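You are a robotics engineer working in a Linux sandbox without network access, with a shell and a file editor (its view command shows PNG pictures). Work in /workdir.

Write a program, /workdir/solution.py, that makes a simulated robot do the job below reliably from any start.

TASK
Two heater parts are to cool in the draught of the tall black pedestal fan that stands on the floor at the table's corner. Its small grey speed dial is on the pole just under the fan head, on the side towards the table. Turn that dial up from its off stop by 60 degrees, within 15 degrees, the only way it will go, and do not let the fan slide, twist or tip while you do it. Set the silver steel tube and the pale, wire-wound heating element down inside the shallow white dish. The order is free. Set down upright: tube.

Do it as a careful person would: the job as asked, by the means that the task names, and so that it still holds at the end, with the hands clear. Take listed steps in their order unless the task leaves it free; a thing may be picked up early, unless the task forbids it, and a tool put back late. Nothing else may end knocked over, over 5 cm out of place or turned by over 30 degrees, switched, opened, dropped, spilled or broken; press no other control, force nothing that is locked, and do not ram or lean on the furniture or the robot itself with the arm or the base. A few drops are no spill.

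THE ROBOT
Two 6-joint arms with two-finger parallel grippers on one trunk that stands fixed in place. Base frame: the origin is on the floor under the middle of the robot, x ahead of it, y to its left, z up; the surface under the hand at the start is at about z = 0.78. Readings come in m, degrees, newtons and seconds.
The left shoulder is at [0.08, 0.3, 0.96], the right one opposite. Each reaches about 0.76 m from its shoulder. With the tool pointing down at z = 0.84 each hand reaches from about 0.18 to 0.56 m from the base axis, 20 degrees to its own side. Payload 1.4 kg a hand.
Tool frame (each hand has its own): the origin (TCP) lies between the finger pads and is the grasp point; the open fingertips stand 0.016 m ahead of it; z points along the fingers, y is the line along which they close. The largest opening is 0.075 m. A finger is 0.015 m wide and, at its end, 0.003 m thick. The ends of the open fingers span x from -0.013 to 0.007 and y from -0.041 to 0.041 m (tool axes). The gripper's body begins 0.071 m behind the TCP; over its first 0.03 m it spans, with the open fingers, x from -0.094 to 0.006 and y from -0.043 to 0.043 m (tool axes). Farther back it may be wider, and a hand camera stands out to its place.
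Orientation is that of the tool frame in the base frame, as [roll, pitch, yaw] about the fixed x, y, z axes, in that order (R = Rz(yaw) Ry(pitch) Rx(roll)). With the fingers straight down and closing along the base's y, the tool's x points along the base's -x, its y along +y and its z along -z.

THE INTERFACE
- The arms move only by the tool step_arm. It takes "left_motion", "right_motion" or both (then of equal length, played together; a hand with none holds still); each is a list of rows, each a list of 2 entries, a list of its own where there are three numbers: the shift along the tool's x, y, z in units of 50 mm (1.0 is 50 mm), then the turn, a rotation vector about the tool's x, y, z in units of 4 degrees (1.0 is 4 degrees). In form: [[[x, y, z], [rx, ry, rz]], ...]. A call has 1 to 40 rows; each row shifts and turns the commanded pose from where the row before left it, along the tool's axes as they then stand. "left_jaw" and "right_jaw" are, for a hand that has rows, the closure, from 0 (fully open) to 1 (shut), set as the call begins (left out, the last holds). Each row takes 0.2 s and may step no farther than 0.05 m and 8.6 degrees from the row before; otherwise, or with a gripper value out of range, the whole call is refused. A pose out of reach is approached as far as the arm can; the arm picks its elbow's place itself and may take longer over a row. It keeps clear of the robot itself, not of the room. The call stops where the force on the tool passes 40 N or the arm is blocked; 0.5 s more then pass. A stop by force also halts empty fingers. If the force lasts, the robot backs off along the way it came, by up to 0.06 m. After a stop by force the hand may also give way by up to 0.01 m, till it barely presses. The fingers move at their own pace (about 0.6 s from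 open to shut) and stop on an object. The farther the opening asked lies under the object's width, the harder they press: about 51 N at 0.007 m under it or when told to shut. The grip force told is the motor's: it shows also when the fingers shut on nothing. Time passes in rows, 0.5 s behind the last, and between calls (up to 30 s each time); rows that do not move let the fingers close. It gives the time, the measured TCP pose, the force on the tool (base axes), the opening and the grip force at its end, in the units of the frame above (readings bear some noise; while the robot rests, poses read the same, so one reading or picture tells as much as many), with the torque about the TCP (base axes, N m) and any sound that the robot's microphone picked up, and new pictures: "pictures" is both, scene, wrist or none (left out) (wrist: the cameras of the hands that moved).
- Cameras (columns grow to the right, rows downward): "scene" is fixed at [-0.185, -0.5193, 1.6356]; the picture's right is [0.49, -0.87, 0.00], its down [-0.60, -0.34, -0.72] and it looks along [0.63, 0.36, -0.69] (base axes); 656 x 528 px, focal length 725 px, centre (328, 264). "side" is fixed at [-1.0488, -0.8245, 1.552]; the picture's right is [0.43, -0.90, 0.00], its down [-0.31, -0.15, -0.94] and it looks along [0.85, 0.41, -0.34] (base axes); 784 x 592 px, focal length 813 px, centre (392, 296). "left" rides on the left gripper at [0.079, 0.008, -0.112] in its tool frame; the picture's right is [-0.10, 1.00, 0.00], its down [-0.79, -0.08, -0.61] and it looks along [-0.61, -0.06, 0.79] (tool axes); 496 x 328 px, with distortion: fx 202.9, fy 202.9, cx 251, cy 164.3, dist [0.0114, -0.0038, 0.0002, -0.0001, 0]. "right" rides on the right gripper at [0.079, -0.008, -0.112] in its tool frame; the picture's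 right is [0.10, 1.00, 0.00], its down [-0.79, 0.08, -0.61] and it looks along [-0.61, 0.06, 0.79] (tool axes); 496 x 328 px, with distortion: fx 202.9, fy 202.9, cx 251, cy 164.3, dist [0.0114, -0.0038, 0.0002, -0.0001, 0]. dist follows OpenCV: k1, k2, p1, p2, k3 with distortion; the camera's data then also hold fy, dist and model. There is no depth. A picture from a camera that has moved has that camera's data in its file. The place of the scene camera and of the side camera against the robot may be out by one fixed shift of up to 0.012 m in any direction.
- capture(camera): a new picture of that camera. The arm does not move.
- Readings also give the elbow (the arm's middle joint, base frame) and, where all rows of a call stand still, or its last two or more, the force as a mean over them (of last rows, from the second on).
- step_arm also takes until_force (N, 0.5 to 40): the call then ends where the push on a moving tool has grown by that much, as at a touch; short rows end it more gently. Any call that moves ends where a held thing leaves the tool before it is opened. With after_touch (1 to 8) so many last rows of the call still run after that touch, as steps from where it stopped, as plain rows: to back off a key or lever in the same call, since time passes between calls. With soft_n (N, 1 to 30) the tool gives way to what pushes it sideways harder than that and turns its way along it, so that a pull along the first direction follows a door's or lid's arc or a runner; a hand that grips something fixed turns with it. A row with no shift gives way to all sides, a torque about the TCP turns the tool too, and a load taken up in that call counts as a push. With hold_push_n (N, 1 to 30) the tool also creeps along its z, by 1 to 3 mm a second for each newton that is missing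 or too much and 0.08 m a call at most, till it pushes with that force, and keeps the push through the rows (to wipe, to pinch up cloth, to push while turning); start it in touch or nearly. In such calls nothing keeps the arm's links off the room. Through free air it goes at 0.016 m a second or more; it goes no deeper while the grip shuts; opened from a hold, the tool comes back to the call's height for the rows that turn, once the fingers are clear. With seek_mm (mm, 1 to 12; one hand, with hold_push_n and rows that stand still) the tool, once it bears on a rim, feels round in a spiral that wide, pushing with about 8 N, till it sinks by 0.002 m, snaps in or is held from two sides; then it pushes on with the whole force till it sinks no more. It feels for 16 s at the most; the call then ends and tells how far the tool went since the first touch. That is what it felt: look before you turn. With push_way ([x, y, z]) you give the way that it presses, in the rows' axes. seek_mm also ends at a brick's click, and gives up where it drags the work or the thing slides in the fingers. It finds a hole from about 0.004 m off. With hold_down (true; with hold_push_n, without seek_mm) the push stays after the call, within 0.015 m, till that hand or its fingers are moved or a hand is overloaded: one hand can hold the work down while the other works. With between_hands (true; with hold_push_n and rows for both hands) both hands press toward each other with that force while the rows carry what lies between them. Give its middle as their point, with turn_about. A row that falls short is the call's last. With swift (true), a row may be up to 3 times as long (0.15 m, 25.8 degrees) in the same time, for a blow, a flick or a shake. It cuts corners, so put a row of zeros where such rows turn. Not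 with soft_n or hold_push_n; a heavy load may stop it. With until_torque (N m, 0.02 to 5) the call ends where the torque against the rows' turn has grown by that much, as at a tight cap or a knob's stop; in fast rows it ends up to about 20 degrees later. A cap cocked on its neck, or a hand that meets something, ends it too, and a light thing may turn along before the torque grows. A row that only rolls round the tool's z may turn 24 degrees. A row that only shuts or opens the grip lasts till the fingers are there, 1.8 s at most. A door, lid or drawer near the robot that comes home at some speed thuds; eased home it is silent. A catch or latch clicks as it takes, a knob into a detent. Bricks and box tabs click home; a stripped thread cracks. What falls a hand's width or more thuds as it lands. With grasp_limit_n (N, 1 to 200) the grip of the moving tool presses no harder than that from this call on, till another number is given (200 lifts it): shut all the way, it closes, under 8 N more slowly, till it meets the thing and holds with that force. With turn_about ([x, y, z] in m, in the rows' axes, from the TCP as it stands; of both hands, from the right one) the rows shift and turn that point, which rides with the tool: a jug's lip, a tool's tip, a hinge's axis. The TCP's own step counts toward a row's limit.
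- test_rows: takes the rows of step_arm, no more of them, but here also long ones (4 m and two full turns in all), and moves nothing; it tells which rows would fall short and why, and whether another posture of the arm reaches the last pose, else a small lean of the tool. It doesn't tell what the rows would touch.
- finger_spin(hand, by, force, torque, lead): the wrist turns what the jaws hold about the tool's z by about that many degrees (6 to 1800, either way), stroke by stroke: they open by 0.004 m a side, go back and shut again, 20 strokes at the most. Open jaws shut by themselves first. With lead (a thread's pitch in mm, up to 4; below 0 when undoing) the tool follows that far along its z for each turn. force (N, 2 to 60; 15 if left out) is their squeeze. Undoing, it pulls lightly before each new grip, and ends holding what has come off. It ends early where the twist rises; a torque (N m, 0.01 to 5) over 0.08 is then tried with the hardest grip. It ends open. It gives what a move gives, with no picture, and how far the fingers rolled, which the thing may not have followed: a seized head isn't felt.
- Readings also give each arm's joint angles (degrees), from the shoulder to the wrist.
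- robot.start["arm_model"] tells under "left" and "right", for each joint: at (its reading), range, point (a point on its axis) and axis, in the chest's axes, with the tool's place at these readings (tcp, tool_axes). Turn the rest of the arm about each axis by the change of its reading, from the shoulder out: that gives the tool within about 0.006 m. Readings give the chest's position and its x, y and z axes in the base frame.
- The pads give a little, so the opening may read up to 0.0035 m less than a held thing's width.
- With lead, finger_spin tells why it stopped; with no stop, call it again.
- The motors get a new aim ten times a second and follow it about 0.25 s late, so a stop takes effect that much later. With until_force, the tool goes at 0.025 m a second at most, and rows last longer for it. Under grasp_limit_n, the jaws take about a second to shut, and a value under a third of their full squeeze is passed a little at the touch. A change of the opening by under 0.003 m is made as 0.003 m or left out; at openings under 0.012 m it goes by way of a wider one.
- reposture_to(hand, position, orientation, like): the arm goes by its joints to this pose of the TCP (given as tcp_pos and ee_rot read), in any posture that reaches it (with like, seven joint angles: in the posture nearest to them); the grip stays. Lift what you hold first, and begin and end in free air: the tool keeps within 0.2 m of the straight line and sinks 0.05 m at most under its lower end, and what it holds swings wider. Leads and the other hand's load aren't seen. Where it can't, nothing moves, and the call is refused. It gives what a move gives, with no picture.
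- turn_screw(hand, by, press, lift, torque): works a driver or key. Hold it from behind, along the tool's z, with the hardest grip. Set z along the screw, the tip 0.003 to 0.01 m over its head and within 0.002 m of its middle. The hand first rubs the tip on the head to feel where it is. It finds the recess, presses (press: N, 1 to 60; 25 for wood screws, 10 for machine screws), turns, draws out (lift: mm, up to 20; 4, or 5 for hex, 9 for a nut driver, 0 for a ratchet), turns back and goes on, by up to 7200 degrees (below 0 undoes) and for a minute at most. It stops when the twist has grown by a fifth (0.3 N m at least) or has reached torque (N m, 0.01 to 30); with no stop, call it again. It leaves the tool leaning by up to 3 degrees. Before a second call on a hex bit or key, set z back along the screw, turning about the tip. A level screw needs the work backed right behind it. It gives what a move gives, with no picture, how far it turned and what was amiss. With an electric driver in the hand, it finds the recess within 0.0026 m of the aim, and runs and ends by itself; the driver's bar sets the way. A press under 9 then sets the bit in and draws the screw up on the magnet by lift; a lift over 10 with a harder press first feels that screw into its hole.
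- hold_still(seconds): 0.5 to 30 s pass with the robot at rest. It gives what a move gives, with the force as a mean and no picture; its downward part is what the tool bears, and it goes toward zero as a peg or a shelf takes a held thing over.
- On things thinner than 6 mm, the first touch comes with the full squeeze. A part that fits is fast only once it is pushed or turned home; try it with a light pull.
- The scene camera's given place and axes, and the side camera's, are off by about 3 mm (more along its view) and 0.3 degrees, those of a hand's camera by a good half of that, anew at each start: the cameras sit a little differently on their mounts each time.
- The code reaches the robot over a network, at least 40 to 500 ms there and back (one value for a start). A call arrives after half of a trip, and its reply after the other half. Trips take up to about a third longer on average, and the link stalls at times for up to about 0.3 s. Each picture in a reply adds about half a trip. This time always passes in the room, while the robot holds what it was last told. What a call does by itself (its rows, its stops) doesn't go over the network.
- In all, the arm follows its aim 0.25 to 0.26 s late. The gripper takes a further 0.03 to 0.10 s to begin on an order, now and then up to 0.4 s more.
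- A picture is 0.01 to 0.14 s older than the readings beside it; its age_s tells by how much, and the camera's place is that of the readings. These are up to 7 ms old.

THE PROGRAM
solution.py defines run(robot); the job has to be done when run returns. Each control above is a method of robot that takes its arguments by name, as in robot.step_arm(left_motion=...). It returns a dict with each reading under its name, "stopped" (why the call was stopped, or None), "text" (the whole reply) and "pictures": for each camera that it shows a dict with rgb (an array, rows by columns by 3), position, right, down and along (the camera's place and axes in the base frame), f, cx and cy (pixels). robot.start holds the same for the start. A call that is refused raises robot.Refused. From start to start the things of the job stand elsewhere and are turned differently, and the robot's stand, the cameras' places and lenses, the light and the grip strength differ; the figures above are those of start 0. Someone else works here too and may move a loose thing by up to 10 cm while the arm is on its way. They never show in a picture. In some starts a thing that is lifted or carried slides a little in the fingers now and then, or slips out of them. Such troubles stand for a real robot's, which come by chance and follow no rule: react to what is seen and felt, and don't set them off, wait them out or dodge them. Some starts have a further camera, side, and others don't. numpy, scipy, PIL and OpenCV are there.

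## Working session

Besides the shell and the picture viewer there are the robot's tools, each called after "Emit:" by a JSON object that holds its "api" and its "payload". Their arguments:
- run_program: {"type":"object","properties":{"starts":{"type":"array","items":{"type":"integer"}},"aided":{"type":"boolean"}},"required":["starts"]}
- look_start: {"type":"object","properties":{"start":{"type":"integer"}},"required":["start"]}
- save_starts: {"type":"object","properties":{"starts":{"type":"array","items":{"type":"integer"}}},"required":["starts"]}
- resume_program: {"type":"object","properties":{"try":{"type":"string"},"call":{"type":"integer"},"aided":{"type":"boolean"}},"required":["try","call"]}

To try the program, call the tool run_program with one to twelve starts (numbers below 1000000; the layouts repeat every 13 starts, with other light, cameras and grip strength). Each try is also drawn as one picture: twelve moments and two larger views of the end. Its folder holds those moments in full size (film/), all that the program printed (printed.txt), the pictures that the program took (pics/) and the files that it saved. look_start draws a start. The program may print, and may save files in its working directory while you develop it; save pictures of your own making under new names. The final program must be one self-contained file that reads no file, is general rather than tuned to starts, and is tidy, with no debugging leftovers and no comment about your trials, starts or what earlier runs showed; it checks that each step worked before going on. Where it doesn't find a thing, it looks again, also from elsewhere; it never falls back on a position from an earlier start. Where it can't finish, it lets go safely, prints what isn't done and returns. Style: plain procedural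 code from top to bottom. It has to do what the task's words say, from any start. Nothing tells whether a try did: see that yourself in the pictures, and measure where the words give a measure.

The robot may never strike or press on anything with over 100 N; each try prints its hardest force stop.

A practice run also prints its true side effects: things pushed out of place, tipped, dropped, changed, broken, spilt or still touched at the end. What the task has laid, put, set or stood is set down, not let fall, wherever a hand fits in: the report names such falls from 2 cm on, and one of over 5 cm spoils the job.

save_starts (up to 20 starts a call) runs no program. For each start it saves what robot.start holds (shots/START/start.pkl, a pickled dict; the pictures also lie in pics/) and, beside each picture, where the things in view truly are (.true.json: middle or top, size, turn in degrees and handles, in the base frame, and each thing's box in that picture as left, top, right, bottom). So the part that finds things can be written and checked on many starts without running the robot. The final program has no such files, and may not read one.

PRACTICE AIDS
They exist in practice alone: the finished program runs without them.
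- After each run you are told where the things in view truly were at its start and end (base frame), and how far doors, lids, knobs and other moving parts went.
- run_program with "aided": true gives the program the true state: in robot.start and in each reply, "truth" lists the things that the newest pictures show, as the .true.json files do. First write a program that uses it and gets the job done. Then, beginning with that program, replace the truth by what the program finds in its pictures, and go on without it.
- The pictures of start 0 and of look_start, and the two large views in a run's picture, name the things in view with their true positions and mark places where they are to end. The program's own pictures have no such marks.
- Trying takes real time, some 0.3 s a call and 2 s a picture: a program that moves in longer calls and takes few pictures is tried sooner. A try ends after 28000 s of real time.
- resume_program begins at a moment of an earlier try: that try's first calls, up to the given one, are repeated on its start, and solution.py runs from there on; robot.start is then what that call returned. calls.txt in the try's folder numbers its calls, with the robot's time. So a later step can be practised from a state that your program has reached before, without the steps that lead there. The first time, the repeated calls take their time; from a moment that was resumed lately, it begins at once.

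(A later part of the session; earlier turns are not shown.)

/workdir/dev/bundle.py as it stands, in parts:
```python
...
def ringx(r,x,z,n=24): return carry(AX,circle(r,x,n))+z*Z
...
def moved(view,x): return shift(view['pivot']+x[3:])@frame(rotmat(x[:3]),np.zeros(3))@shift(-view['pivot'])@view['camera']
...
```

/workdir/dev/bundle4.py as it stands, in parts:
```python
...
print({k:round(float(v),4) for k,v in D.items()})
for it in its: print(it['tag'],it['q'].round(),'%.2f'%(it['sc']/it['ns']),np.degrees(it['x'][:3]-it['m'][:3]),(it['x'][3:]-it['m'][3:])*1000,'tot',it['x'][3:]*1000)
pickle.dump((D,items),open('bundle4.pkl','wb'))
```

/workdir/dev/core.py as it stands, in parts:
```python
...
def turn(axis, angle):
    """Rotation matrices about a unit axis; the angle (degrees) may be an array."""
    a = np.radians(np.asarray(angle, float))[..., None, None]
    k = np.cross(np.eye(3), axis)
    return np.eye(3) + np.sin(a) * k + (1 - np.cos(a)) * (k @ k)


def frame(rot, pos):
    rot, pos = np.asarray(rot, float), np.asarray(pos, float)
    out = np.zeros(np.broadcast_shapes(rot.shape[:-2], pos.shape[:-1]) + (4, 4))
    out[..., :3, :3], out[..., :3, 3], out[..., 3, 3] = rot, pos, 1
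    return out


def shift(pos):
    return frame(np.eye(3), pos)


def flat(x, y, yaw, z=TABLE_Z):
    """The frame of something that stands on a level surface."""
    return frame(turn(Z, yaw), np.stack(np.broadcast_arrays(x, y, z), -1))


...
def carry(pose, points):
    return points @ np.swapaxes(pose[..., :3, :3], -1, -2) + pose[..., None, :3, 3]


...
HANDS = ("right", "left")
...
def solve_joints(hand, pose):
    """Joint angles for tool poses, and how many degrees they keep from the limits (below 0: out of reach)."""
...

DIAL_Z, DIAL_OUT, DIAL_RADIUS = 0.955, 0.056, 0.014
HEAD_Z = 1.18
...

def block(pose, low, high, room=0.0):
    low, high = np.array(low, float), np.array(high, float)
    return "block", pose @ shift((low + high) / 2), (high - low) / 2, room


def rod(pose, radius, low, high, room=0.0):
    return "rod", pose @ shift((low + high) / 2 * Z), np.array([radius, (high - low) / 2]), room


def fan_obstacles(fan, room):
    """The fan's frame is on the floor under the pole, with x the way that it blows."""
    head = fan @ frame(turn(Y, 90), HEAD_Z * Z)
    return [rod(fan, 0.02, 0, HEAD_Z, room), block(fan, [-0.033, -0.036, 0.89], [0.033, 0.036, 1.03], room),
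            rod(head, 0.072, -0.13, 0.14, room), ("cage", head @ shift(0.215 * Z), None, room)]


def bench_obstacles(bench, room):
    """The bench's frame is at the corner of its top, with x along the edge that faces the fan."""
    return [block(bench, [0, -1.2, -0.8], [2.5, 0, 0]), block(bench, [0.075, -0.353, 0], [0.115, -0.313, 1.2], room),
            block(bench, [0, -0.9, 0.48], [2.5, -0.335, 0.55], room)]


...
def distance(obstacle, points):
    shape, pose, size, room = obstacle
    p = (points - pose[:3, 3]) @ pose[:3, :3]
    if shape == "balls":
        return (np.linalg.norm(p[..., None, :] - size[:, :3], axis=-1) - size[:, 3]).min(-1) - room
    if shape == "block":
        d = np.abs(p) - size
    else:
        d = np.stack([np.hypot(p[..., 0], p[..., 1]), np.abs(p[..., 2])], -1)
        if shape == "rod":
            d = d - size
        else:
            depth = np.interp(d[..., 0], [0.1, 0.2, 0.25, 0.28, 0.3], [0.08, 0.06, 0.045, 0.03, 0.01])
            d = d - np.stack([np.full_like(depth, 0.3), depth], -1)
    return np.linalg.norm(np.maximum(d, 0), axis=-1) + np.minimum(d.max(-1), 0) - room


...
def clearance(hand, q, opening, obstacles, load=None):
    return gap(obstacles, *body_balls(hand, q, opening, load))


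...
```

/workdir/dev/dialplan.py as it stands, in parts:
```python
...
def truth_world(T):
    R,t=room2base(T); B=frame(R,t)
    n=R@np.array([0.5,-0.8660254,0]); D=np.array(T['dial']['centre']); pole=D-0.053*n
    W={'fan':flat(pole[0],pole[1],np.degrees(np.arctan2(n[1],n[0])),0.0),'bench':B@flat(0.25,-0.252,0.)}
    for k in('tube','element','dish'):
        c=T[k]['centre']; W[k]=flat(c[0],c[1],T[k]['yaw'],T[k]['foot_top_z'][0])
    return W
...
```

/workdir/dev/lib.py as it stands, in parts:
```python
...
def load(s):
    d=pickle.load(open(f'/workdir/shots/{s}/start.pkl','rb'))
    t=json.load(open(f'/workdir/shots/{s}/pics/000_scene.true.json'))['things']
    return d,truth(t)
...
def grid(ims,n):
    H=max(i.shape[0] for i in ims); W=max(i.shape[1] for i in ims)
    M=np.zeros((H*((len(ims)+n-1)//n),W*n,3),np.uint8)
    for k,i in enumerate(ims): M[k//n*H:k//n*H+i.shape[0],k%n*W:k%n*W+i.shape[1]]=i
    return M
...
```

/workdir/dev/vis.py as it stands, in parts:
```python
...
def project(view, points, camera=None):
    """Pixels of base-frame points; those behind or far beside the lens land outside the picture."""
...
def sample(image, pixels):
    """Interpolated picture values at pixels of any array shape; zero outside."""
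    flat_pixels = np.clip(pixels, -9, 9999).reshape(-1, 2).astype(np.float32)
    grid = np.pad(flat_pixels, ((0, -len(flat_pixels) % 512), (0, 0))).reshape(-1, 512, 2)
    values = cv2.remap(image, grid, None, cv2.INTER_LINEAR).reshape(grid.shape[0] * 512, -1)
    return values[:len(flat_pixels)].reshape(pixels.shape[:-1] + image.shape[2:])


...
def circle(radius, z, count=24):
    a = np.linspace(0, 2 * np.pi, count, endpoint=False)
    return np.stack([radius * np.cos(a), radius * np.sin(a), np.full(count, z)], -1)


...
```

```bash
cd /workdir/dev; sed -i "s/^for it in its: print/for it in [i for i in its if 'm' in i]: print/" bundle4.py; python bundle4.py | tail -62; cat > a8.py <<'E'
from bundle3 import *
D,items=pickle.load(open('bundle4.pkl','rb'))
ims=[]
for t in ['40:45r','40:49r','48:35r','48:43r','48:47r','48:67l','48:55l','48:69l','1scene','4scene','9scene','13scene']:
    it=[i for i in items if i['tag']==t][0]; cam=moved(it['v'],it['x']); k=1.3 if it['cam'] in HANDS else 1
    im=cv2.resize(gam(it['rgb'][:,:,::-1],0.6),None,fx=k,fy=k,interpolation=cv2.INTER_CUBIC)
    for r,n,c in((.3,.208,(0,255,255)),(.1,.128,(0,0,255)),(.2,.15,(255,0,255)),(.2,.265,(255,255,0))):
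        for a in project(it['v'],carry(it['W']['fan'],ringx(r,n+0.0072,1.171,120)),cam): cv2.circle(im,np.clip((a+0.5)*k-0.5,-999,9999).round().astype(int).tolist(),1,c,-1)
    ims.append(im)
cv2.imwrite('../v/b1.png',grid(ims,3))
E
python a8.py
```

```text
20:2r [-14.  25.  77.  79.   0.  31.] 0.90 [ 0.26 -0.44  0.02] [-1.23  0.25  0.84] tot [5.22 3.58 3.1 ]
20:3r [ -4.  21.  83.  77.   0. -63.] 0.83 [-0.22 -0.43 -0.23] [-0.01  0.23  0.13] tot [-3.18  1.55 -2.73]
20:4r [-12.  20.  89.  53.  -4. -12.] 0.85 [-0.09 -0.07  0.12] [-0.19  1.36  0.67] tot [ 0.75  5.05 -1.52]
20:5r [-13.  25.  90.  25.  -8. -11.] 0.82 [-0.03 -0.    0.05] [-0.65  1.18  2.02] tot [-0.65  3.29 -3.35]
20:6r [-10.  56.  43.  36.  -1.  -1.] 0.99 [-0.42 -0.07 -0.42] [ 0.46 -0.67  2.69] tot [ 1.82 -1.2  -5.25]
20:7r [-13.  27.  90.  25.  -8. -10.] 0.82 [0.04 0.13 0.06] [-0.65  0.97  1.27] tot [-0.79  3.16 -3.77]
20:8r [-9. 15. 90. 75. -0. -9.] 0.81 [-0.06 -0.61 -0.29] [-1.51 -1.26  2.91] tot [0.58 3.79 3.7 ]
20:9r [-4. 16. 93. 86.  1. -4.] 0.78 [ 0.79 -1.52 -0.18] [-1.44 -3.9  -0.86] tot [0.87 1.38 2.11]
20:10r [-4. 16. 93. 86.  1. -3.] 0.87 [ 0.01 -1.04 -0.21] [ 0.25 -1.4  -0.91] tot [2.56 3.88 2.06]
40:3r [-26.  38.  69.  65.  -3.  51.] 0.81 [-1.32 -0.75  0.17] [-1.95  6.95  1.6 ] tot [5.66 7.84 3.85]
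40:5r [ -2.  43.  83.  24.  36. -51.] 0.80 [ 0.13 -0.25  0.  ] [ 0.17 -2.22  1.78] tot [  0.73  -6.19 -14.22]
40:7r [-29.  56.  37.  74. -29. -94.] 0.86 [-0.25 -0.08  0.23] [0.42 4.01 2.1 ] tot [-0.8   3.15 -0.37]
40:9r [ -13.   -5.  146.  -12.    5. -107.] 0.75 [-0.41  0.15  0.36] [0.93 0.22 3.48] tot [  2.2   -1.84 -10.15]
40:11r [ -8. -14. 149.  -4.  10. 106.] 0.81 [ 0.17 -0.17  0.25] [-0.09 -0.36 -0.29] tot [ 3.28 -1.72 -3.74]
40:15r [ 44.  47.  87.  79.  41. -49.] 0.83 [ 0.1  -1.01 -0.22] [ 0.49 -0.79 -0.07] tot [ -7.61 -16.25  -5.22]
40:17r [ 63. -31. 137.  80.  33. -84.] 0.86 [ 0.14 -0.64  0.29] [-0.75  1.67 -1.48] tot [ -5.79 -14.44  -9.34]
40:27r [ 37.  31. 102.  77.  38.  32.] 0.87 [ 0.07 -0.48 -0.66] [ 0.77 -0.45  0.77] tot [-5.64 -5.49 -3.72]
40:29r [ 85. -51. 144.  73.  42. -65.] 0.83 [ 0.43 -0.57  0.16] [0.05 0.92 0.09] tot [ -0.91 -14.94 -12.55]
40:33r [ 42.  32.  87.   7.  -7. -57.] 0.83 [-1.18  0.28 -0.05] [-2.31 -1.15 -0.93] tot [ -4.25 -12.28 -13.86]
40:35r [ 35.  37.  85.  -5. -17.  -3.] 0.82 [-0.82  0.1   0.09] [-1.42  0.38 -2.41] tot [ -5.   -10.   -10.67]
40:37r [ 33.  48. 103. -61. -25. -24.] 0.88 [-0.53  0.25 -0.26] [ 1.35 -0.32 -3.18] tot [ -1.48 -11.2  -16.74]
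40:39r [ 36.  53. 110. -70. -16. -75.] 0.80 [-0.21  0.04  0.18] [ 3.06 -0.13 -2.38] tot [  4.32 -10.   -18.27]
40:41r [ 45.  53. 104. -54.  14. -91.] 0.81 [-0.27 -0.04  0.07] [ 2.87 -0.38 -3.82] tot [  7.95  -9.92 -20.1 ]
40:43r [ 50.  55. 102. -66.  19. -59.] 0.78 [-0.9  -0.02 -0.01] [ 2.66 -1.6  -4.05] tot [  8.55  -7.62 -19.13]
40:45r [ 39.  57. 103. -76.  29.  14.] 0.42 [ 1.85 -0.01  0.7 ] [-9.69 -4.55 10.13] tot [-4.52 -7.78  0.47]
40:47r [  50.   51.   81.   -1.   48. -108.] 0.80 [-0.7   0.15  0.16] [ 3.6   0.15 -3.14] tot [ 12.41 -12.33 -20.69]
40:49r [ 52.  56.  55.  14.  50. -37.] 0.73 [-0.49 -0.39  0.06] [-1.1   0.18 -3.25] tot [  8.03  -6.44 -21.12]
40:51r [ 51.  62.  35.  61.  44. -98.] 0.83 [-0.57  0.16  0.44] [ 0.84  1.85 -3.37] tot [  6.06 -13.38 -20.3 ]
48:0r [ 0. 27. 93. 60. -0. -0.] 0.85 [ 0.1  -0.54 -0.05] [-0.83 -0.85  0.59] tot [-1.05  0.35  1.73]
48:0l [-0. 27. 93. 60. -0.  0.] 0.93 [ 0.08 -0.37  0.64] [-1.1  -2.01 -1.27] tot [-0.52 -2.76 -1.68]
48:5r [   3.   18.  130.   -9.   29. -107.] 0.79 [ 0.37 -0.18  0.2 ] [0.25 0.87 0.54] tot [-2.02  4.94  4.85]
48:7r [ -7.   1. 144. -16.   7. 109.] 0.80 [ 0.4  -0.14  0.1 ] [-1.17  0.28 -0.04] tot [-2.77  3.43  0.94]
48:9r [-10.  57.  44.  61.  -2.  42.] 0.84 [ 0.22 -0.42 -0.21] [-0.64  1.22 -0.77] tot [-2.18  4.25 -0.57]
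48:11r [   5.   61.   32.   67.   33. -100.] 0.87 [ 0.14  0.11 -0.1 ] [-0.1  -1.04 -0.48] tot [-1.22  4.53  4.48]
48:13r [  -6.   58.   51.   78.   19. -104.] 0.87 [ 0.29 -0.39 -0.07] [ 1.24  1.1  -0.77] tot [3.13 4.32 3.01]
48:15r [  6.  33.  73.  74.  43. 101.] 0.81 [ 0.38 -0.33 -0.1 ] [-1.33 -1.72  0.38] tot [-1.04  3.43  2.95]
48:19r [-21. -15. 160.   5.  -5. -71.] 0.76 [ 0.17 -0.24  0.01] [0.87 0.35 0.01] tot [-1.39  0.45  2.54]
48:21r [-86.  -4. 145.  40. -51.  68.] 0.88 [ 0.44 -0.8   0.36] [ 0.75  0.9  -2.9 ] tot [-3.16  5.01 -6.41]
48:23r [ -3.  21. 108.  66.   5.  36.] 0.90 [-0.15 -0.88 -0.25] [-0.43 -1.48  3.13] tot [-0.37 -0.26  3.84]
48:25r [  37.   32.   82.   79.   10. -104.] 0.84 [-0.31 -1.07  0.28] [-0.03  1.34  2.28] tot [2.86 6.07 5.27]
48:27r [-19. -25. 165.  -3. -29. -97.] 0.78 [ 0.03 -0.09  0.02] [0.6  0.03 0.37] tot [-1.04 -0.63  1.27]
48:31r [ 93. -71. 159.  60.  34. -77.] 0.91 [ 0.45 -0.5   0.03] [-1.46  1.    6.08] tot [-1.09  3.77 11.32]
48:33r [ 42.  50.  57.  20.  -5. -59.] 0.82 [-0.53 -0.19  0.02] [-1.64 -0.65 -1.36] tot [-2.83  1.61  0.25]
48:35r [42. 53. 55.  7.  4. -7.] 0.59 [-0.59 -0.56  0.81] [ 2.16 -2.3  10.15] tot [-0.21  0.18 10.71]
48:37r [ 35.  53.  82. -46. -19.  -8.] 0.74 [-0.2   0.2   0.06] [-1.79  0.57 -2.11] tot [-2.75  3.35 -2.79]
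48:39r [ 37.  61.  86. -56. -15. -77.] 0.81 [-0.34  0.12  0.48] [ 1.9  -2.07 -0.45] tot [ 0.4  -0.27 -0.21]
48:41r [  46.   66.   79.  -45.   18. -107.] 0.79 [-0.47 -0.   -0.01] [ 1.06 -2.16 -0.52] tot [-3.26 -0.23  0.78]
48:43r [ 44.  71.  76. -79.   6. -11.] 0.80 [-0.44  0.07 -0.01] [-1.8  -0.14 -1.79] tot [-4.64  2.03 -3.74]
48:45r [ 32.  77.  61. -77. -30.  -6.] 0.81 [-0.17 -0.03  0.46] [-1.19  2.61 -1.28] tot [-1.81  5.72 -1.94]
48:47r [ 30.  95.  41. -74. -39. -23.] 0.78 [-0.43  0.06  0.28] [-0.65  1.4  -0.37] tot [-0.93  4.49 -0.53]
48:49r [ 34. 101.  32. -57. -11. -94.] 0.80 [ 0.07  0.2  -0.08] [ 2.04 -1.3  -1.49] tot [-1.01  0.33 -1.82]
48:51r [  50.   71.   43.   15.   50. -110.] 0.71 [-0.54 -0.09 -0.49] [ 0.4  -1.04 -2.05] tot [-5.61  3.3   1.81]
48:55l [-31.  33.  78.  37. -62. -95.] 0.73 [0.17 0.09 0.43] [-0.3   1.3   0.76] tot [-0.03 -1.12 -2.49]
48:57l [-31.  40.  85.  -1. -62. -81.] 0.82 [-0.27  0.09 -0.01] [-0.34 -1.08  0.77] tot [ 0.29 -4.39 -5.23]
48:59l [-29.  31.  95.  -4. -54. -98.] 0.83 [ 0.02  0.23 -0.02] [-0.93 -1.5  -0.13] tot [ 0.41 -5.1  -7.3 ]
48:61l [-30.  39. 116. -43. -62. -96.] 0.75 [ 0.23 -0.05 -0.02] [1.   0.15 0.53] tot [ 3.47 -3.8  -7.2 ]
48:63l [ -25.   26.  126.  -46.  -46. -105.] 0.78 [ 0.1   0.05 -0.44] [-0.72  0.82  0.16] tot [ 3.09 -3.43 -9.1 ]
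48:65l [-25.  30. 116. -47. -34. -68.] 0.65 [0.13 0.13 0.35] [-0.05 -0.53 -0.17] tot [  3.76  -4.25 -10.07]
48:67l [-32.  41. 110. -73. -64. -14.] 0.60 [-0.62 -0.25 -1.35] [-0.33  1.06  0.19] tot [ 2.44 -3.02 -7.9 ]
48:69l [-34.  55.  98. -72. -73. -51.] 0.81 [-0.03  0.11 -0.03] [-0.31 -0.49 -0.17] tot [ 2.44 -5.45 -8.76]
48:71l [-35.  53.  88. -74. -75. -11.] 0.80 [ 0.51 -0.02  0.3 ] [ 0.06  0.36 -1.5 ] tot [ 2.33 -5.   -9.66]
48:73l [-36.  54.  73.  50. -77. 109.] 0.78 [-0.03  0.14  0.25] [ 1.8   0.73 -0.33] tot [ 6.67 -7.49  0.75]
```

View /workdir/v/b1.png

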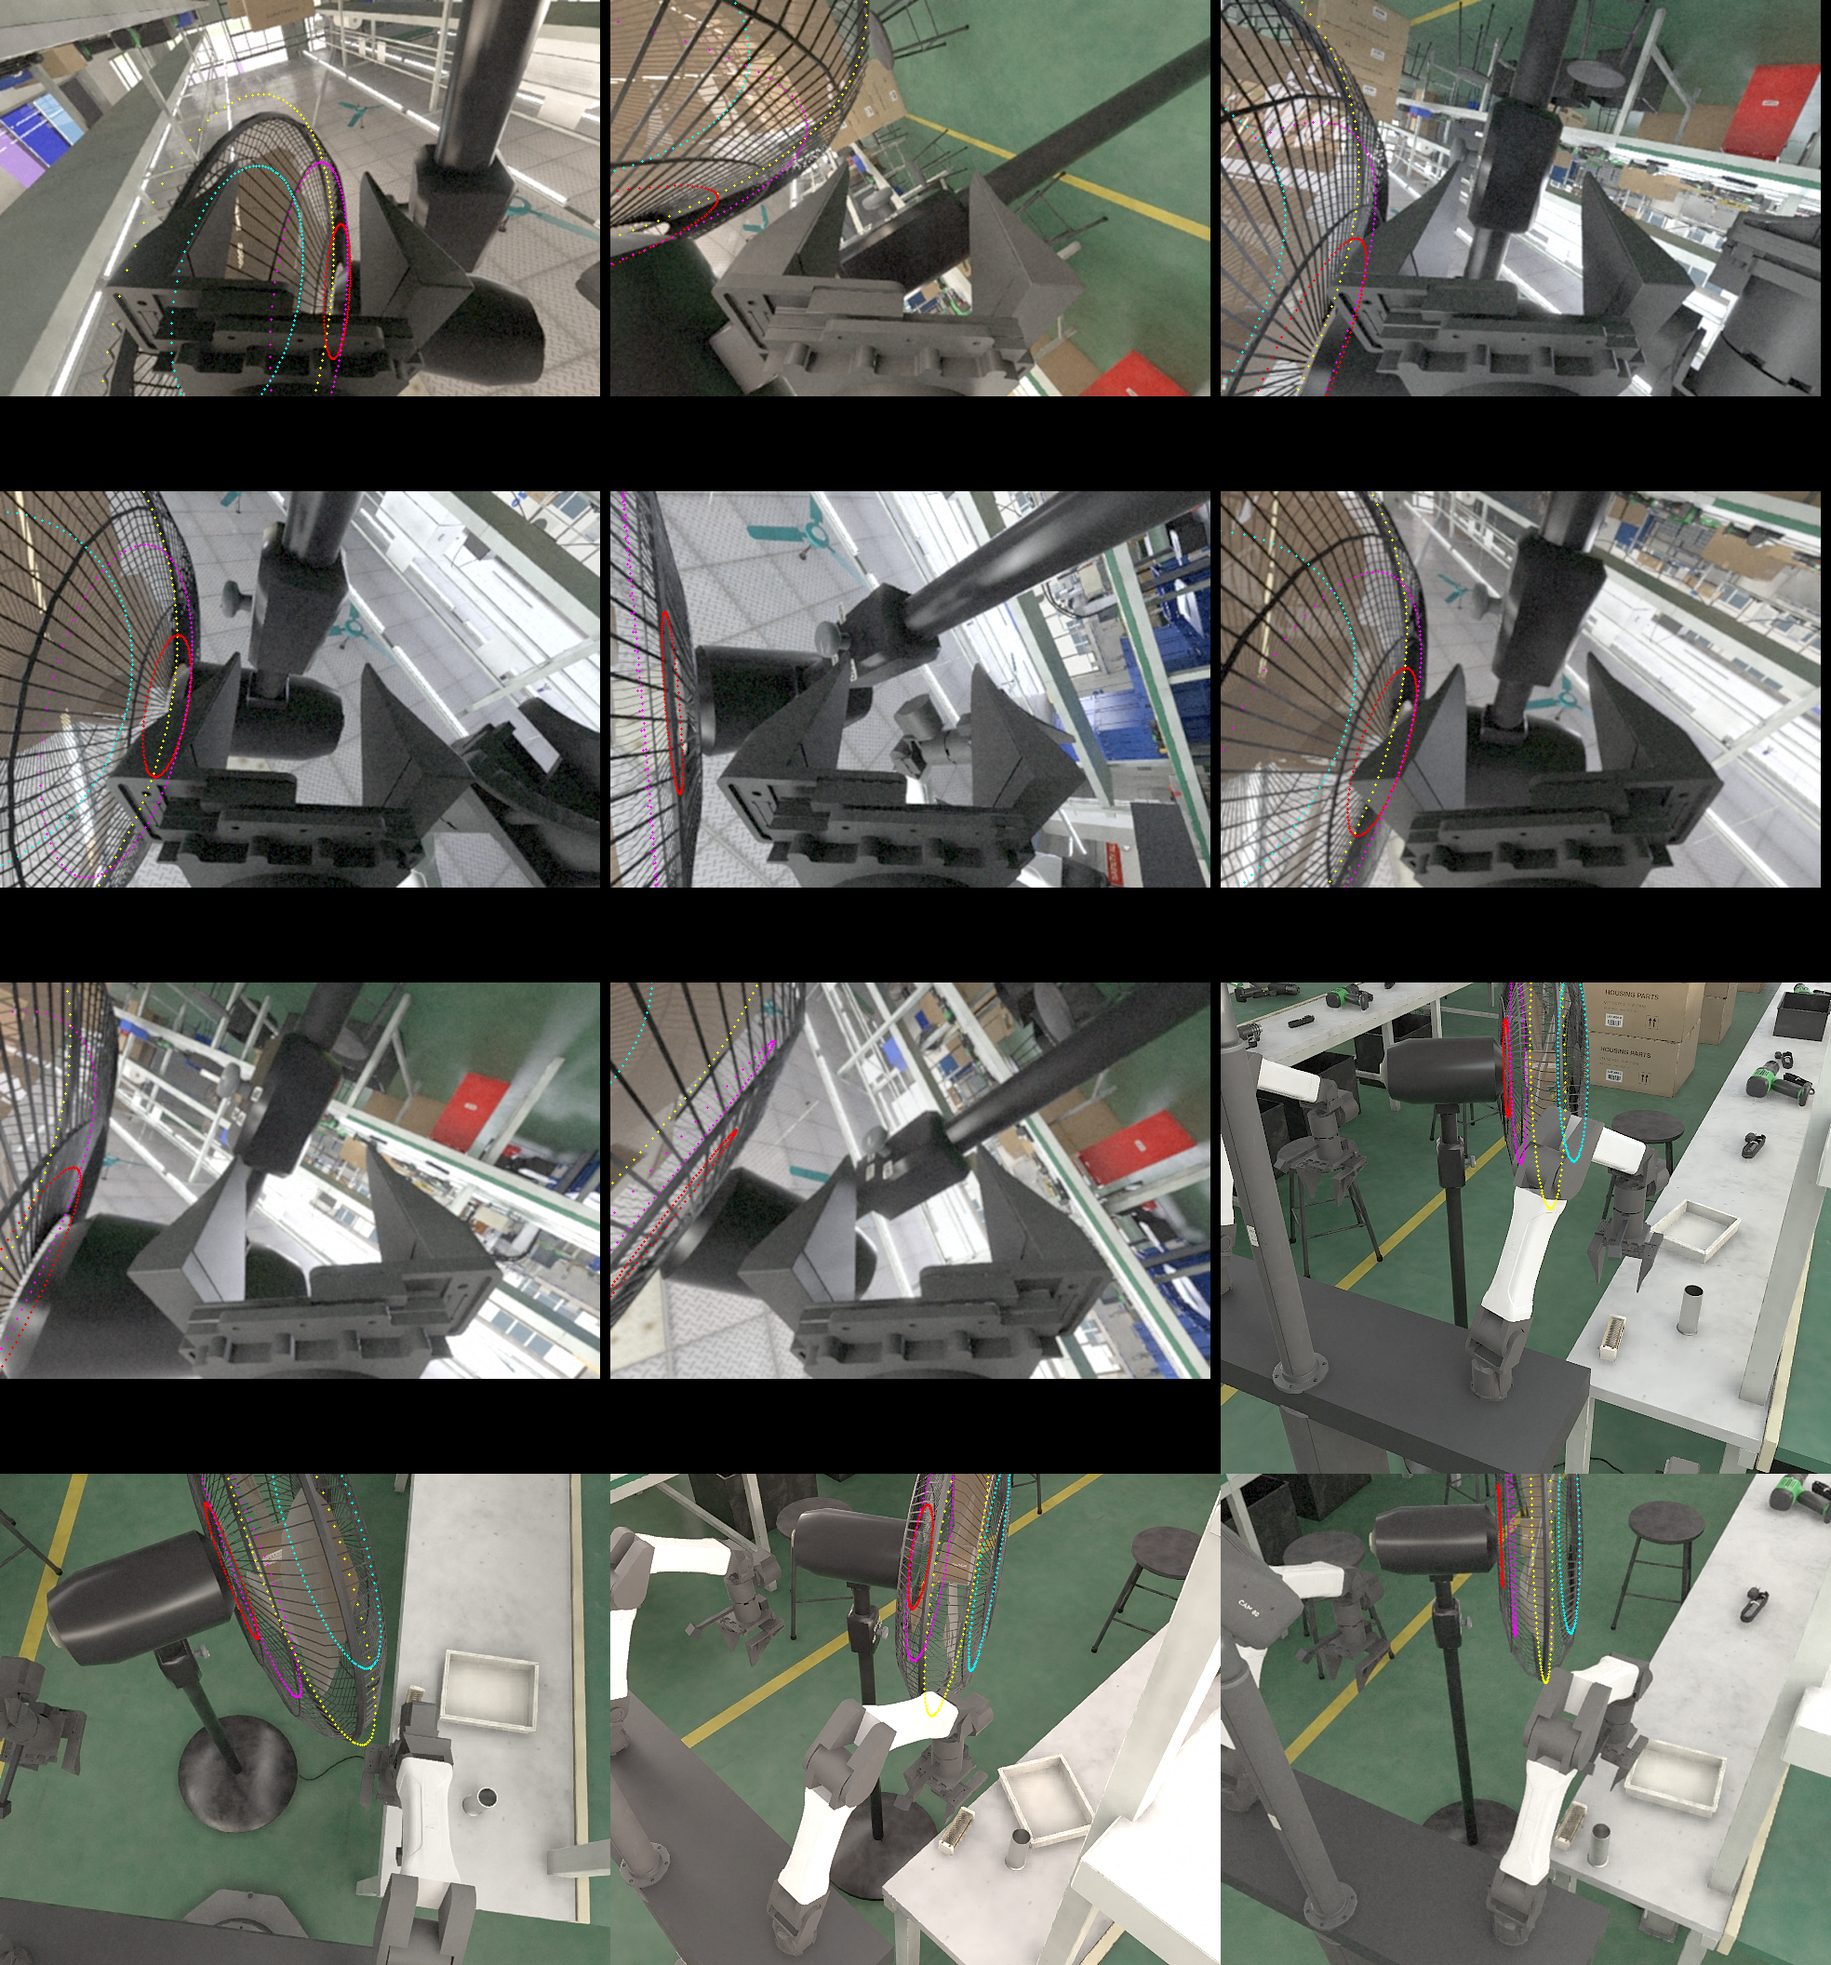

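```bash
cd /workdir/dev; cat > a9.py <<'E'
from bundle3 import *
D,items=pickle.load(open('bundle4.pkl','rb'))
rs=np.arange(0.04,0.33,0.002); ns=np.arange(0.08,0.33,0.002); S=np.zeros((len(rs),len(ns))); N=S.copy(); G=S.copy()
a=np.linspace(0,2*np.pi,240,endpoint=False); R,Nn,A=np.meshgrid(rs,ns,a,indexing='ij')
P=np.stack([Nn+0.0072,R*np.cos(A),1.171+R*np.sin(A)],-1)
for it in items:
    if it['sc']/it['ns']<0.72 or (it['cam'] in HANDS and int(it['tag'][3:-1])<33): continue
    v=it['v']; g=v['image'].mean(-1); d=np.clip(g-cv2.GaussianBlur(g,(0,0),5),-.5,.5)
    px=project(v,P@it['W']['fan'][:3,:3].T+it['W']['fan'][:3,3],moved(v,it['x'])); f=sample(v['free'],px); w=1 if it['cam'] in HANDS else 0.5
    e=cv2.GaussianBlur(np.abs(g-cv2.GaussianBlur(g,(0,0),1.5)),(0,0),1)
    S+=w*(sample(d,px)*f).sum(-1); N+=w*f.sum(-1); G+=w*(sample(e,px)*f).sum(-1)
S/=N; G/=N
im=np.hstack([cv2.normalize(M,None,0,255,cv2.NORM_MINMAX) for M in(S,G)]).astype(np.uint8); im=cv2.resize(im,None,fx=6,fy=6,interpolation=cv2.INTER_NEAREST); im=cv2.cvtColor(im,cv2.COLOR_GRAY2BGR)
for i in range(5,len(rs),25): cv2.putText(im,'%.2f'%rs[i],(0,i*6+6),0,0.5,(0,255,255))
for j in range(10,len(ns),25): cv2.putText(im,'|%.2f'%ns[j],(j*6,15),0,0.5,(0,255,255))
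cv2.imwrite('../v/b1.png',im)
m=(S==cv2.erode(S,np.ones((9,9))))
for i,j in sorted(zip(*np.where(m)),key=lambda t:S[t])[:10]: print(round(rs[i],3),round(ns[j],3),S[i,j].round(3))
E
python a9.py
```

```text
0.286 0.198 -0.165
0.232 0.14 -0.151
0.064 0.1 -0.104
0.144 0.122 -0.104
0.132 0.122 -0.099
0.114 0.122 -0.099
0.094 0.122 -0.096
0.04 0.278 -0.076
0.158 0.126 -0.07
0.06 0.276 -0.068
```

View /workdir/v/b1.png

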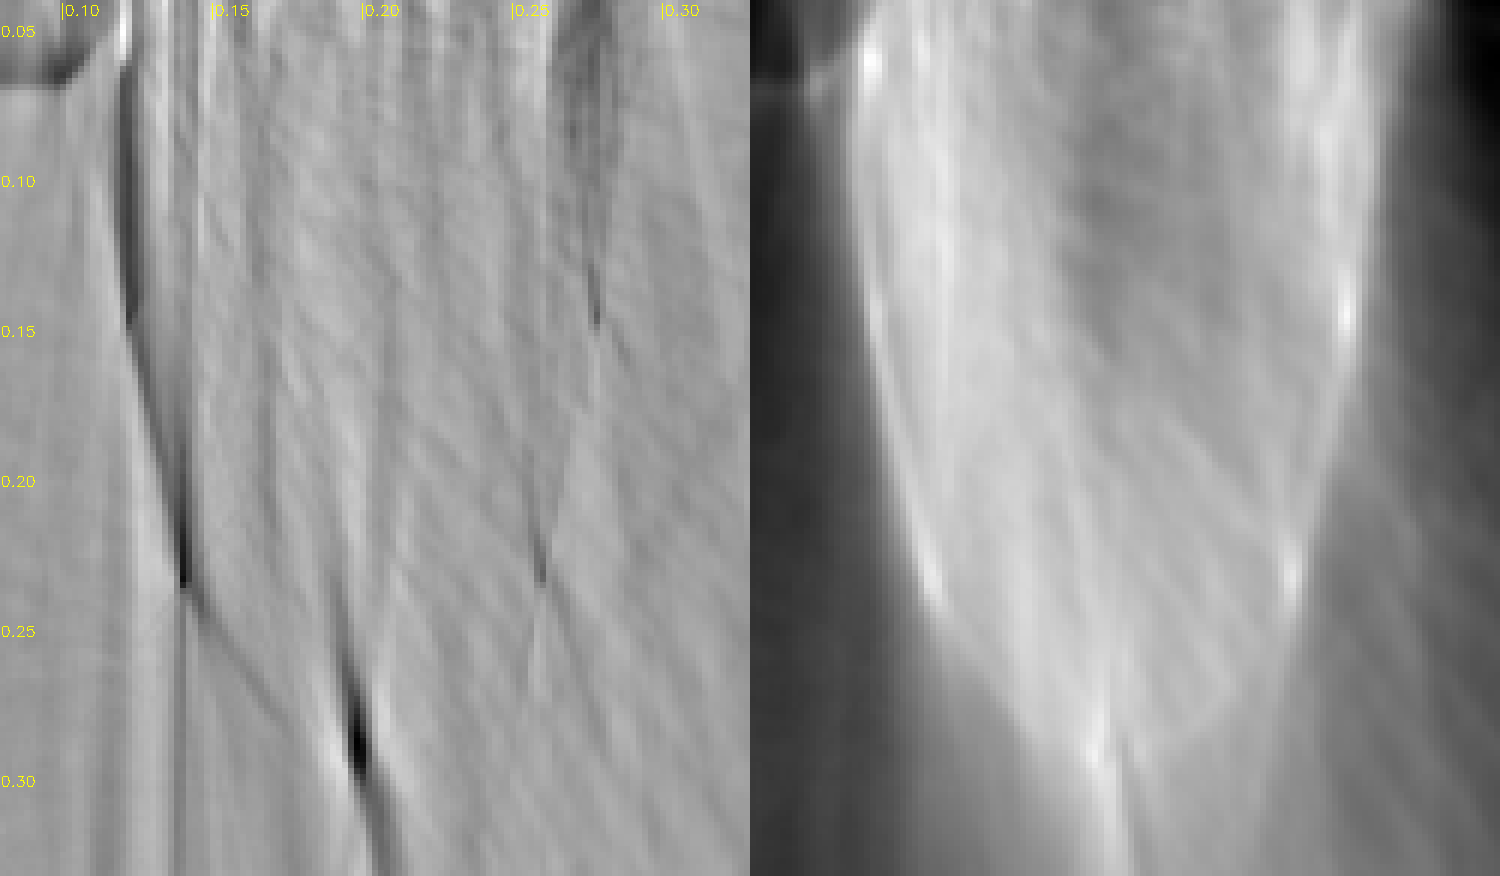

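```bash
cd /workdir
cd dev; python - <<'E'
s=open('core.py').read()
a=s.index('DIAL_Z, DIAL_OUT'); b=s.index('def block(')
s=s[:a]+'''DIAL_Z, DIAL_OUT, DIAL_RADIUS, DIAL_HALF = 0.955, 0.049, 0.0137, 0.0048
POLE_RADIUS, HEAD_Z, CAGE_OUT, CAGE_RADIUS = 0.0167, 1.171, 0.2, 0.29
TUBE_RADIUS, TUBE_HEIGHT = 0.0177, 0.0955
ELEMENT_HALF = np.array([0.05, 0.0155, 0.0155])
DISH_HALF, DISH_HEIGHT, DISH_WALL, DISH_FLOOR = np.array([0.095, 0.075]), 0.034, 0.0095, 0.004


'''+s[b:]
a=s.index('    head = fan @ frame'); b=s.index('def bench_obstacles')
s=s[:a]+'''    head = fan @ frame(turn(Y, 90), HEAD_Z * Z)
    return [rod(fan, POLE_RADIUS, 0, HEAD_Z, room), block(fan, [-0.02, -0.02, 0.91], [0.02, 0.02, 1.0], room + 0.01),
            rod(head, 0.0675, -0.115, 0.12, room), ("cage", head @ shift(CAGE_OUT * Z), None, room)]


'''+s[b:]
s=s.replace('''np.interp(d[..., 0], [0.1, 0.2, 0.25, 0.28, 0.3], [0.08, 0.06, 0.045, 0.03, 0.01])''','''np.interp(d[..., 0], [0.145, 0.235, 0.29], [0.08, 0.062, 0.02])''').replace('np.full_like(depth, 0.3)','np.full_like(depth, CAGE_RADIUS)')
s=s.replace("block(bench, [0.075, -0.353, 0], [0.115, -0.313, 1.2], room)","block(bench, [0.075, -0.345, 0], [0.115, -0.305, 1.2], room)").replace("[2.5, -0.335, 0.55]","[2.5, -0.327, 0.55]")
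open('core.py','w').write(s)
s=open('dialplan.py').read().replace('D-0.053*n','D-0.0455*n').replace('flat(0.25,-0.252,0.)','flat(0.25,-0.2597,0.)')
open('dialplan.py','w').write(s)
E
cat > d1.py <<'E'
from dialplan import *
np.set_printoptions(linewidth=250)
ph=np.arange(-60,61,10.)
print('elev',ph)
def pose2(fan,phi,skew,roll,depth):
    z=Y; x=turn(Y,roll)@-X; R0=np.array([x,np.cross(z,x),z]).T
    R=turn(X,-np.asarray(phi))@turn(Z,np.asarray(skew))@R0
    return fan@frame(R,np.array([DIAL_OUT,0,DIAL_Z]))@shift(depth*Z)
for s in [0,1,5,6,7]:
    d,T=load(s); W=truth_world(T)
    obs=fan_obstacles(W['fan'],0)
    for h in HANDS:
        for roll,skew,depth,op in[(0,-10,0,.04),(0,-15,0,.04),(0,-20,0,.04),(0,-25,0,.04),(0,-20,-.007,.04),(0,-25,-.007,.04),(0,-30,-.007,.04),(-90,0,-0.022,0.02),(90,0,-0.022,.02),(-90,8,-0.022,0.02)]:
            P=pose2(W['fan'],ph,skew,roll,depth); q,m=solve_joints(h,P)
            if (m>3).sum()<2: continue
            cb=clearance(h,q,op,obs[:2]); cc=clearance(h,q,op,obs[2:])
            print(s,h[0],str((roll,skew,depth)).ljust(20),' '.join('%3d/%3d'%(a*1000,b*1000) if k>3 else '   .   ' for a,b,k in zip(cb,cc,m)),q[m>3][(m>3).sum()//2].round())
E
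python d1.py
```

```text
elev [-60. -50. -40. -30. -20. -10.   0.  10.  20.  30.  40.  50.  60.]
0 r (0, -10, 0)             .       .      3/ 22   3/ 12   5/  5   7/  2   7/  0   7/ -3   5/ -6   3/ -9   3/-11    .       .    [ 36.  58.  81. -49.  16.  90.]
0 r (0, -15, 0)             .       .       .      0/ 23   2/ 13   4/ 10   5/  7   4/  4   2/  1   0/ -1   0/ -4    .       .    [ 38.  54.  78. -31.  23.  91.]
0 r (0, -20, 0)             .       .       .     -4/ 34  -1/ 22   1/ 18   3/ 15   1/ 12  -1/  8  -4/  5    .       .       .    [ 39.  59.  79. -48.  29.  90.]
0 r (0, -25, 0)             .       .       .     -8/ 44  -4/ 33  -2/ 27   0/ 23  -2/ 20  -4/ 17  -8/ 13    .       .       .    [ 41.  60.  77. -47.  36.  90.]
0 r (0, -20, -0.007)        .       .       .     -3/ 40  -1/ 28   1/ 21   3/ 18   1/ 14  -1/ 11  -3/  8  -3/ -2    .       .    [ 40.  53.  79. -31.  29.  92.]
0 r (0, -25, -0.007)        .       .       .     -7/ 51  -4/ 39  -1/ 31   0/ 27  -1/ 23  -4/ 20  -7/ 16    .       .       .    [ 41.  59.  80. -48.  36.  90.]
0 r (0, -30, -0.007)        .       .       .    -11/ 59  -8/ 50  -4/ 40  -2/ 36  -4/ 33  -8/ 29 -11/ 25    .       .       .    [ 43.  60.  77. -47.  43.  90.]
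0 r (-90, 0, -0.022)        .       .       .       .      1/ 38   1/ 33   2/ 29   1/ 25   0/ 24  -2/  3    .       .       .    [ 38.  47.  79. -26.   8.   1.]
0 r (-90, 8, -0.022)        .       .       .       .      5/ 23   5/ 19   5/ 15   5/ 11   4/  8   3/  2    .       .       .    [ 35.  47.  79. -26.  -3.   1.]
0 l (0, -10, 0)             .       .       .       .       .      7/  2   7/  0   7/ -3   5/ -7   3/-21   3/-28    .       .    [-33.  48.  75.  -3. -49.  62.]
0 l (0, -15, 0)             .       .       .       .       .      4/ 10   5/  7   4/  4   2/  1   0/ -3   0/-10   0/-14    .    [-33.  45.  82. -10. -44.  65.]
0 l (0, -20, 0)             .       .       .       .       .      1/ 18   3/ 15   1/ 12  -1/  8  -4/  5  -3/  3  -3/-15  -3/-46 [-31.  42.  79.   3. -33.  59.]
0 l (0, -25, 0)             .       .       .       .       .     -2/ 27   0/ 23  -2/ 20  -4/ 17  -8/ 13  -7/ 11  -7/-16  -8/-47 [-30.  39.  85.  -3. -28.  61.]
0 l (0, -20, -0.007)        .       .       .       .       .      1/ 21   3/ 18   1/ 14  -1/ 11  -3/  8  -3/  5  -2/-13  -3/-45 [-31.  40.  81.   3. -33.  58.]
0 l (0, -25, -0.007)        .       .       .       .       .     -1/ 31   0/ 27  -1/ 23  -4/ 20  -7/ 16  -7/ 14  -6/-14  -9/-46 [-30.  38.  87.  -3. -28.  61.]
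0 l (0, -30, -0.007)        .       .       .       .       .     -4/ 40  -2/ 36  -4/ 33  -8/ 29 -11/ 25 -11/ 14 -10/-15 -15/-47 [-29.  35.  92.  -9. -22.  62.]
0 l (-90, 0, -0.022)        .       .       .       .       .      1/ 33   2/ 29   1/ 16   0/ -4  -2/-13  -2/-17    .       .    [-33.  43.  72.  14. -57. -34.]
0 l (-90, 8, -0.022)        .       .       .       .       .       .      5/ 15   5/-19   4/-40    .       .       .       .    [-36.  48.  71.   3. -71. -29.]
1 r (0, -10, 0)             .       .       .       .       .      7/  2   7/  0   7/ -3   5/ -6   3/ -9   3/-11   4/-36   4/-64 [29. 32. 97. -9.  9. 90.]
1 r (0, -15, 0)             .       .       .       .       .      4/ 10   5/  7   4/  4   2/  1   0/ -1   0/ -4   0/-36   0/-64 [31. 32. 97. -9. 16. 91.]
1 r (0, -20, 0)             .       .       .       .       .      1/ 18   3/ 15   1/ 12  -1/  8  -4/  5  -3/ -4  -3/-36 -15/-63 [33. 32. 97. -8. 23. 92.]
1 r (0, -25, 0)             .       .       .       .       .     -2/ 27   0/ 23  -2/ 20  -4/ 17  -8/ 13  -7/ -5  -7/-36 -27/-62 [35. 32. 96. -7. 29. 93.]
1 r (0, -20, -0.007)        .       .       .       .       .      1/ 21   3/ 18   1/ 14  -1/ 11  -3/  8  -3/ -2  -2/-35 -15/-66 [33. 30. 98. -8. 23. 92.]
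1 r (0, -25, -0.007)        .       .       .       .       .     -1/ 31   0/ 27  -1/ 23  -4/ 20  -7/ 16  -7/ -3  -6/-36 -26/-64 [35. 31. 97. -7. 30. 93.]
1 r (0, -30, -0.007)        .       .       .       .       .     -4/ 40  -2/ 36  -4/ 33  -8/ 29 -11/ 25 -11/ -5 -10/-36 -30/-62 [37. 32. 95. -5. 36. 94.]
1 r (-90, 0, -0.022)        .       .       .       .       .      1/ 33   2/ 29   1/ 25   0/ 24  -2/  3  -2/-34 -13/-71    .    [ 31.  27. 102. -19.   1.   0.]
1 r (-90, 8, -0.022)        .       .       .       .       .      5/ 19   5/ 15   5/ 11   4/  5   3/  1   4/-35   0/-73    .    [ 28.  28. 102. -19. -10.  -1.]
1 l (0, -10, 0)             .       .       .       .       .      7/  2   7/  0   7/ -3   5/-17   3/-30    .       .       .    [-46.  56.  69. -12. -64.  67.]
1 l (0, -15, 0)             .       .       .       .       .      4/ 10   5/  7   4/  4   2/  1   0/-11   0/-19    .       .    [-45.  51.  69.   4. -54.  56.]
1 l (0, -20, 0)             .       .       .       .       .      1/ 18   3/ 15   1/ 12  -1/  8  -4/  5  -3/  0  -3/ -5    .    [-44.  47.  77.  -5. -49.  60.]
1 l (0, -25, 0)             .       .       .       .       .     -2/ 27   0/ 23  -2/ 20  -4/ 17  -8/ 13  -7/ 11  -7/ -7  -8/-37 [-42.  43.  76.   6. -38.  53.]
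1 l (0, -20, -0.007)        .       .       .       .       .      1/ 21   3/ 18   1/ 14  -1/ 11  -3/  8  -3/  1  -2/ -3    .    [-45.  46.  78.  -5. -50.  59.]
1 l (0, -25, -0.007)        .       .       .       .       .     -1/ 31   0/ 27  -1/ 23  -4/ 20  -7/ 16  -7/ 14  -6/ -5  -9/-36 [-43.  42.  78.   6. -39.  52.]
1 l (0, -30, -0.007)        .       .       .       .       .     -4/ 40  -2/ 36  -4/ 33  -8/ 29 -11/ 25 -11/ 21 -10/ -7 -15/-38 [-42.  39.  85.  -2. -34.  55.]
1 l (-90, 0, -0.022)        .       .       .       .       .       .      2/ 29   1/  0   0/-18    .       .       .       .    [-47.  49.  67.  11. -73. -36.]
1 l (90, 0, -0.022)         .       .       .       .       .       .       .       .       .      0/-16   0/-23    .       .    [-46.  64.  32.  69. -48. 111.]
5 l (0, -10, 0)             .       .       .       .      5/  5   7/  2   7/  0   7/ -3   5/ -6    .       .       .       .    [ -9.  72.  53. -34. -29.  90.]
5 l (0, -15, 0)             .       .       .       .      2/ 13   4/ 10   5/  7   4/  4   2/  1    .       .       .       .    [ -8.  69.  59. -37. -23.  90.]
5 l (0, -20, 0)             .       .       .     -4/ 34  -1/ 22   1/ 18   3/ 15   1/ 12  -1/  8  -4/  5    .       .       .    [ -7.  66.  63. -40. -17.  90.]
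5 l (0, -25, 0)             .       .       .     -8/ 44  -4/ 33  -2/ 27   0/ 23  -2/ 20  -4/ 17  -8/ 13    .       .       .    [ -5.  65.  67. -42. -10.  90.]
5 l (0, -20, -0.007)        .       .       .     -3/ 40  -1/ 28   1/ 21   3/ 18   1/ 14  -1/ 11  -3/  8    .       .       .    [ -7.  65.  67. -42. -17.  90.]
5 l (0, -25, -0.007)        .       .       .     -7/ 51  -4/ 39  -1/ 31   0/ 27  -1/ 23  -4/ 20  -7/ 16    .       .       .    [ -5.  63.  70. -43. -10.  90.]
5 l (0, -30, -0.007)        .       .       .    -11/ 59  -8/ 50  -4/ 40  -2/ 36  -4/ 33  -8/ 29 -11/ 25    .       .       .    [ -4.  62.  73. -45.  -4.  90.]
5 l (-90, 0, -0.022)        .       .       .      0/ 42   1/ 38   1/ 33   2/ 29   1/ 25   0/ 15    .       .       .       .    [ -9.  60.  65. -35. -39.   0.]
5 l (-90, 8, -0.022)        .       .       .      4/ 27   5/ 23   5/ 19   5/ 15   5/  1    .       .       .       .       .    [-11.  71.  56. -52. -48.  10.]
6 r (0, -10, 0)             .       .       .       .       .      7/  2   7/  0   7/ -3   5/ -6   3/ -9   3/-11   4/-36   4/-64 [-20.  30. 100. -10.   6.  88.]
6 r (0, -15, 0)             .       .       .       .       .      4/ 10   5/  7   4/  4   2/  1   0/ -1   0/ -4   0/-36   0/-64 [-18.  29. 101. -11.  13.  89.]
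6 r (0, -20, 0)             .       .       .       .       .      1/ 18   3/ 15   1/ 12  -1/  8  -4/  5  -3/ -4  -3/-36 -12/-64 [-16.  30. 101. -10.  19.  90.]
6 r (0, -25, 0)             .       .       .       .       .     -2/ 27   0/ 23  -2/ 20  -4/ 17  -8/ 13  -7/ -5  -7/-36 -25/-63 [-14.  30. 100. -10.  26.  91.]
6 r (0, -20, -0.007)        .       .       .       .       .       .      3/ 18   1/ 14  -1/ 11  -3/  8  -3/ -2  -2/-35 -12/-66 [-15.  28. 102. -10.  20.  90.]
6 r (0, -25, -0.007)        .       .       .       .       .     -1/ 31   0/ 27  -1/ 23  -4/ 20  -7/ 16  -7/ -3  -6/-35 -24/-65 [-13.  29. 101. -10.  26.  91.]
6 r (0, -30, -0.007)        .       .       .       .       .     -4/ 40  -2/ 36  -4/ 33  -8/ 29 -11/ 25 -11/ -4 -10/-36 -29/-63 [-11.  30. 100.  -9.  33.  92.]
6 r (-90, 0, -0.022)        .       .       .       .       .      1/ 33   2/ 29   1/ 24   0/ 24  -2/  3  -2/-34 -13/-71    .    [-18.  25. 105. -20.  -3.  -1.]
6 r (-90, 8, -0.022)        .       .       .       .       .      5/ 19   5/ 15   5/ 11   4/  4   3/  1   4/-35   0/-73    .    [-21.  26. 104. -20. -14.  -2.]
7 l (0, -10, 0)             .       .       .       .      5/  5   7/  2   7/  0   7/ -3   5/ -6    .       .       .       .    [-25.  70.  55. -36. -45.  90.]
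7 l (0, -15, 0)             .       .       .       .      2/ 13   4/ 10   5/  7   4/  4   2/  1   0/ -1    .       .       .    [-24.  63.  60. -20. -38.  80.]
7 l (0, -20, 0)             .       .       .       .     -1/ 22   1/ 18   3/ 15   1/ 12  -1/  8  -4/  5    .       .       .    [-23.  60.  66. -25. -32.  81.]
7 l (0, -25, 0)             .       .       .     -8/ 44  -4/ 33  -2/ 27   0/ 23  -2/ 20  -4/ 17  -8/ 13  -7/  8    .       .    [-22.  57.  72. -29. -26.  81.]
7 l (0, -20, -0.007)        .       .       .       .     -1/ 28   1/ 21   3/ 18   1/ 14  -1/ 11  -3/  8    .       .       .    [-23.  58.  69. -26. -32.  81.]
7 l (0, -25, -0.007)        .       .       .     -7/ 51  -4/ 39  -1/ 31   0/ 27  -1/ 23  -4/ 20  -7/ 16  -7/ 11    .       .    [-22.  56.  74. -30. -26.  81.]
7 l (0, -30, -0.007)        .       .       .    -11/ 59  -8/ 50  -4/ 40  -2/ 36  -4/ 33  -8/ 29 -11/ 25 -11/  9    .       .    [-21.  54.  79. -33. -20.  82.]
7 l (-90, 0, -0.022)        .       .       .       .      1/ 38   1/ 33   2/ 29   1/ 23   0/  4    .       .       .       .    [-25.  59.  66. -36. -55.   0.]
7 l (-90, 8, -0.022)        .       .       .       .      5/ 23   5/ 19   5/ 15   5/ -7    .       .       .       .       .    [-27.  66.  54. -30. -65.   0.]
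```

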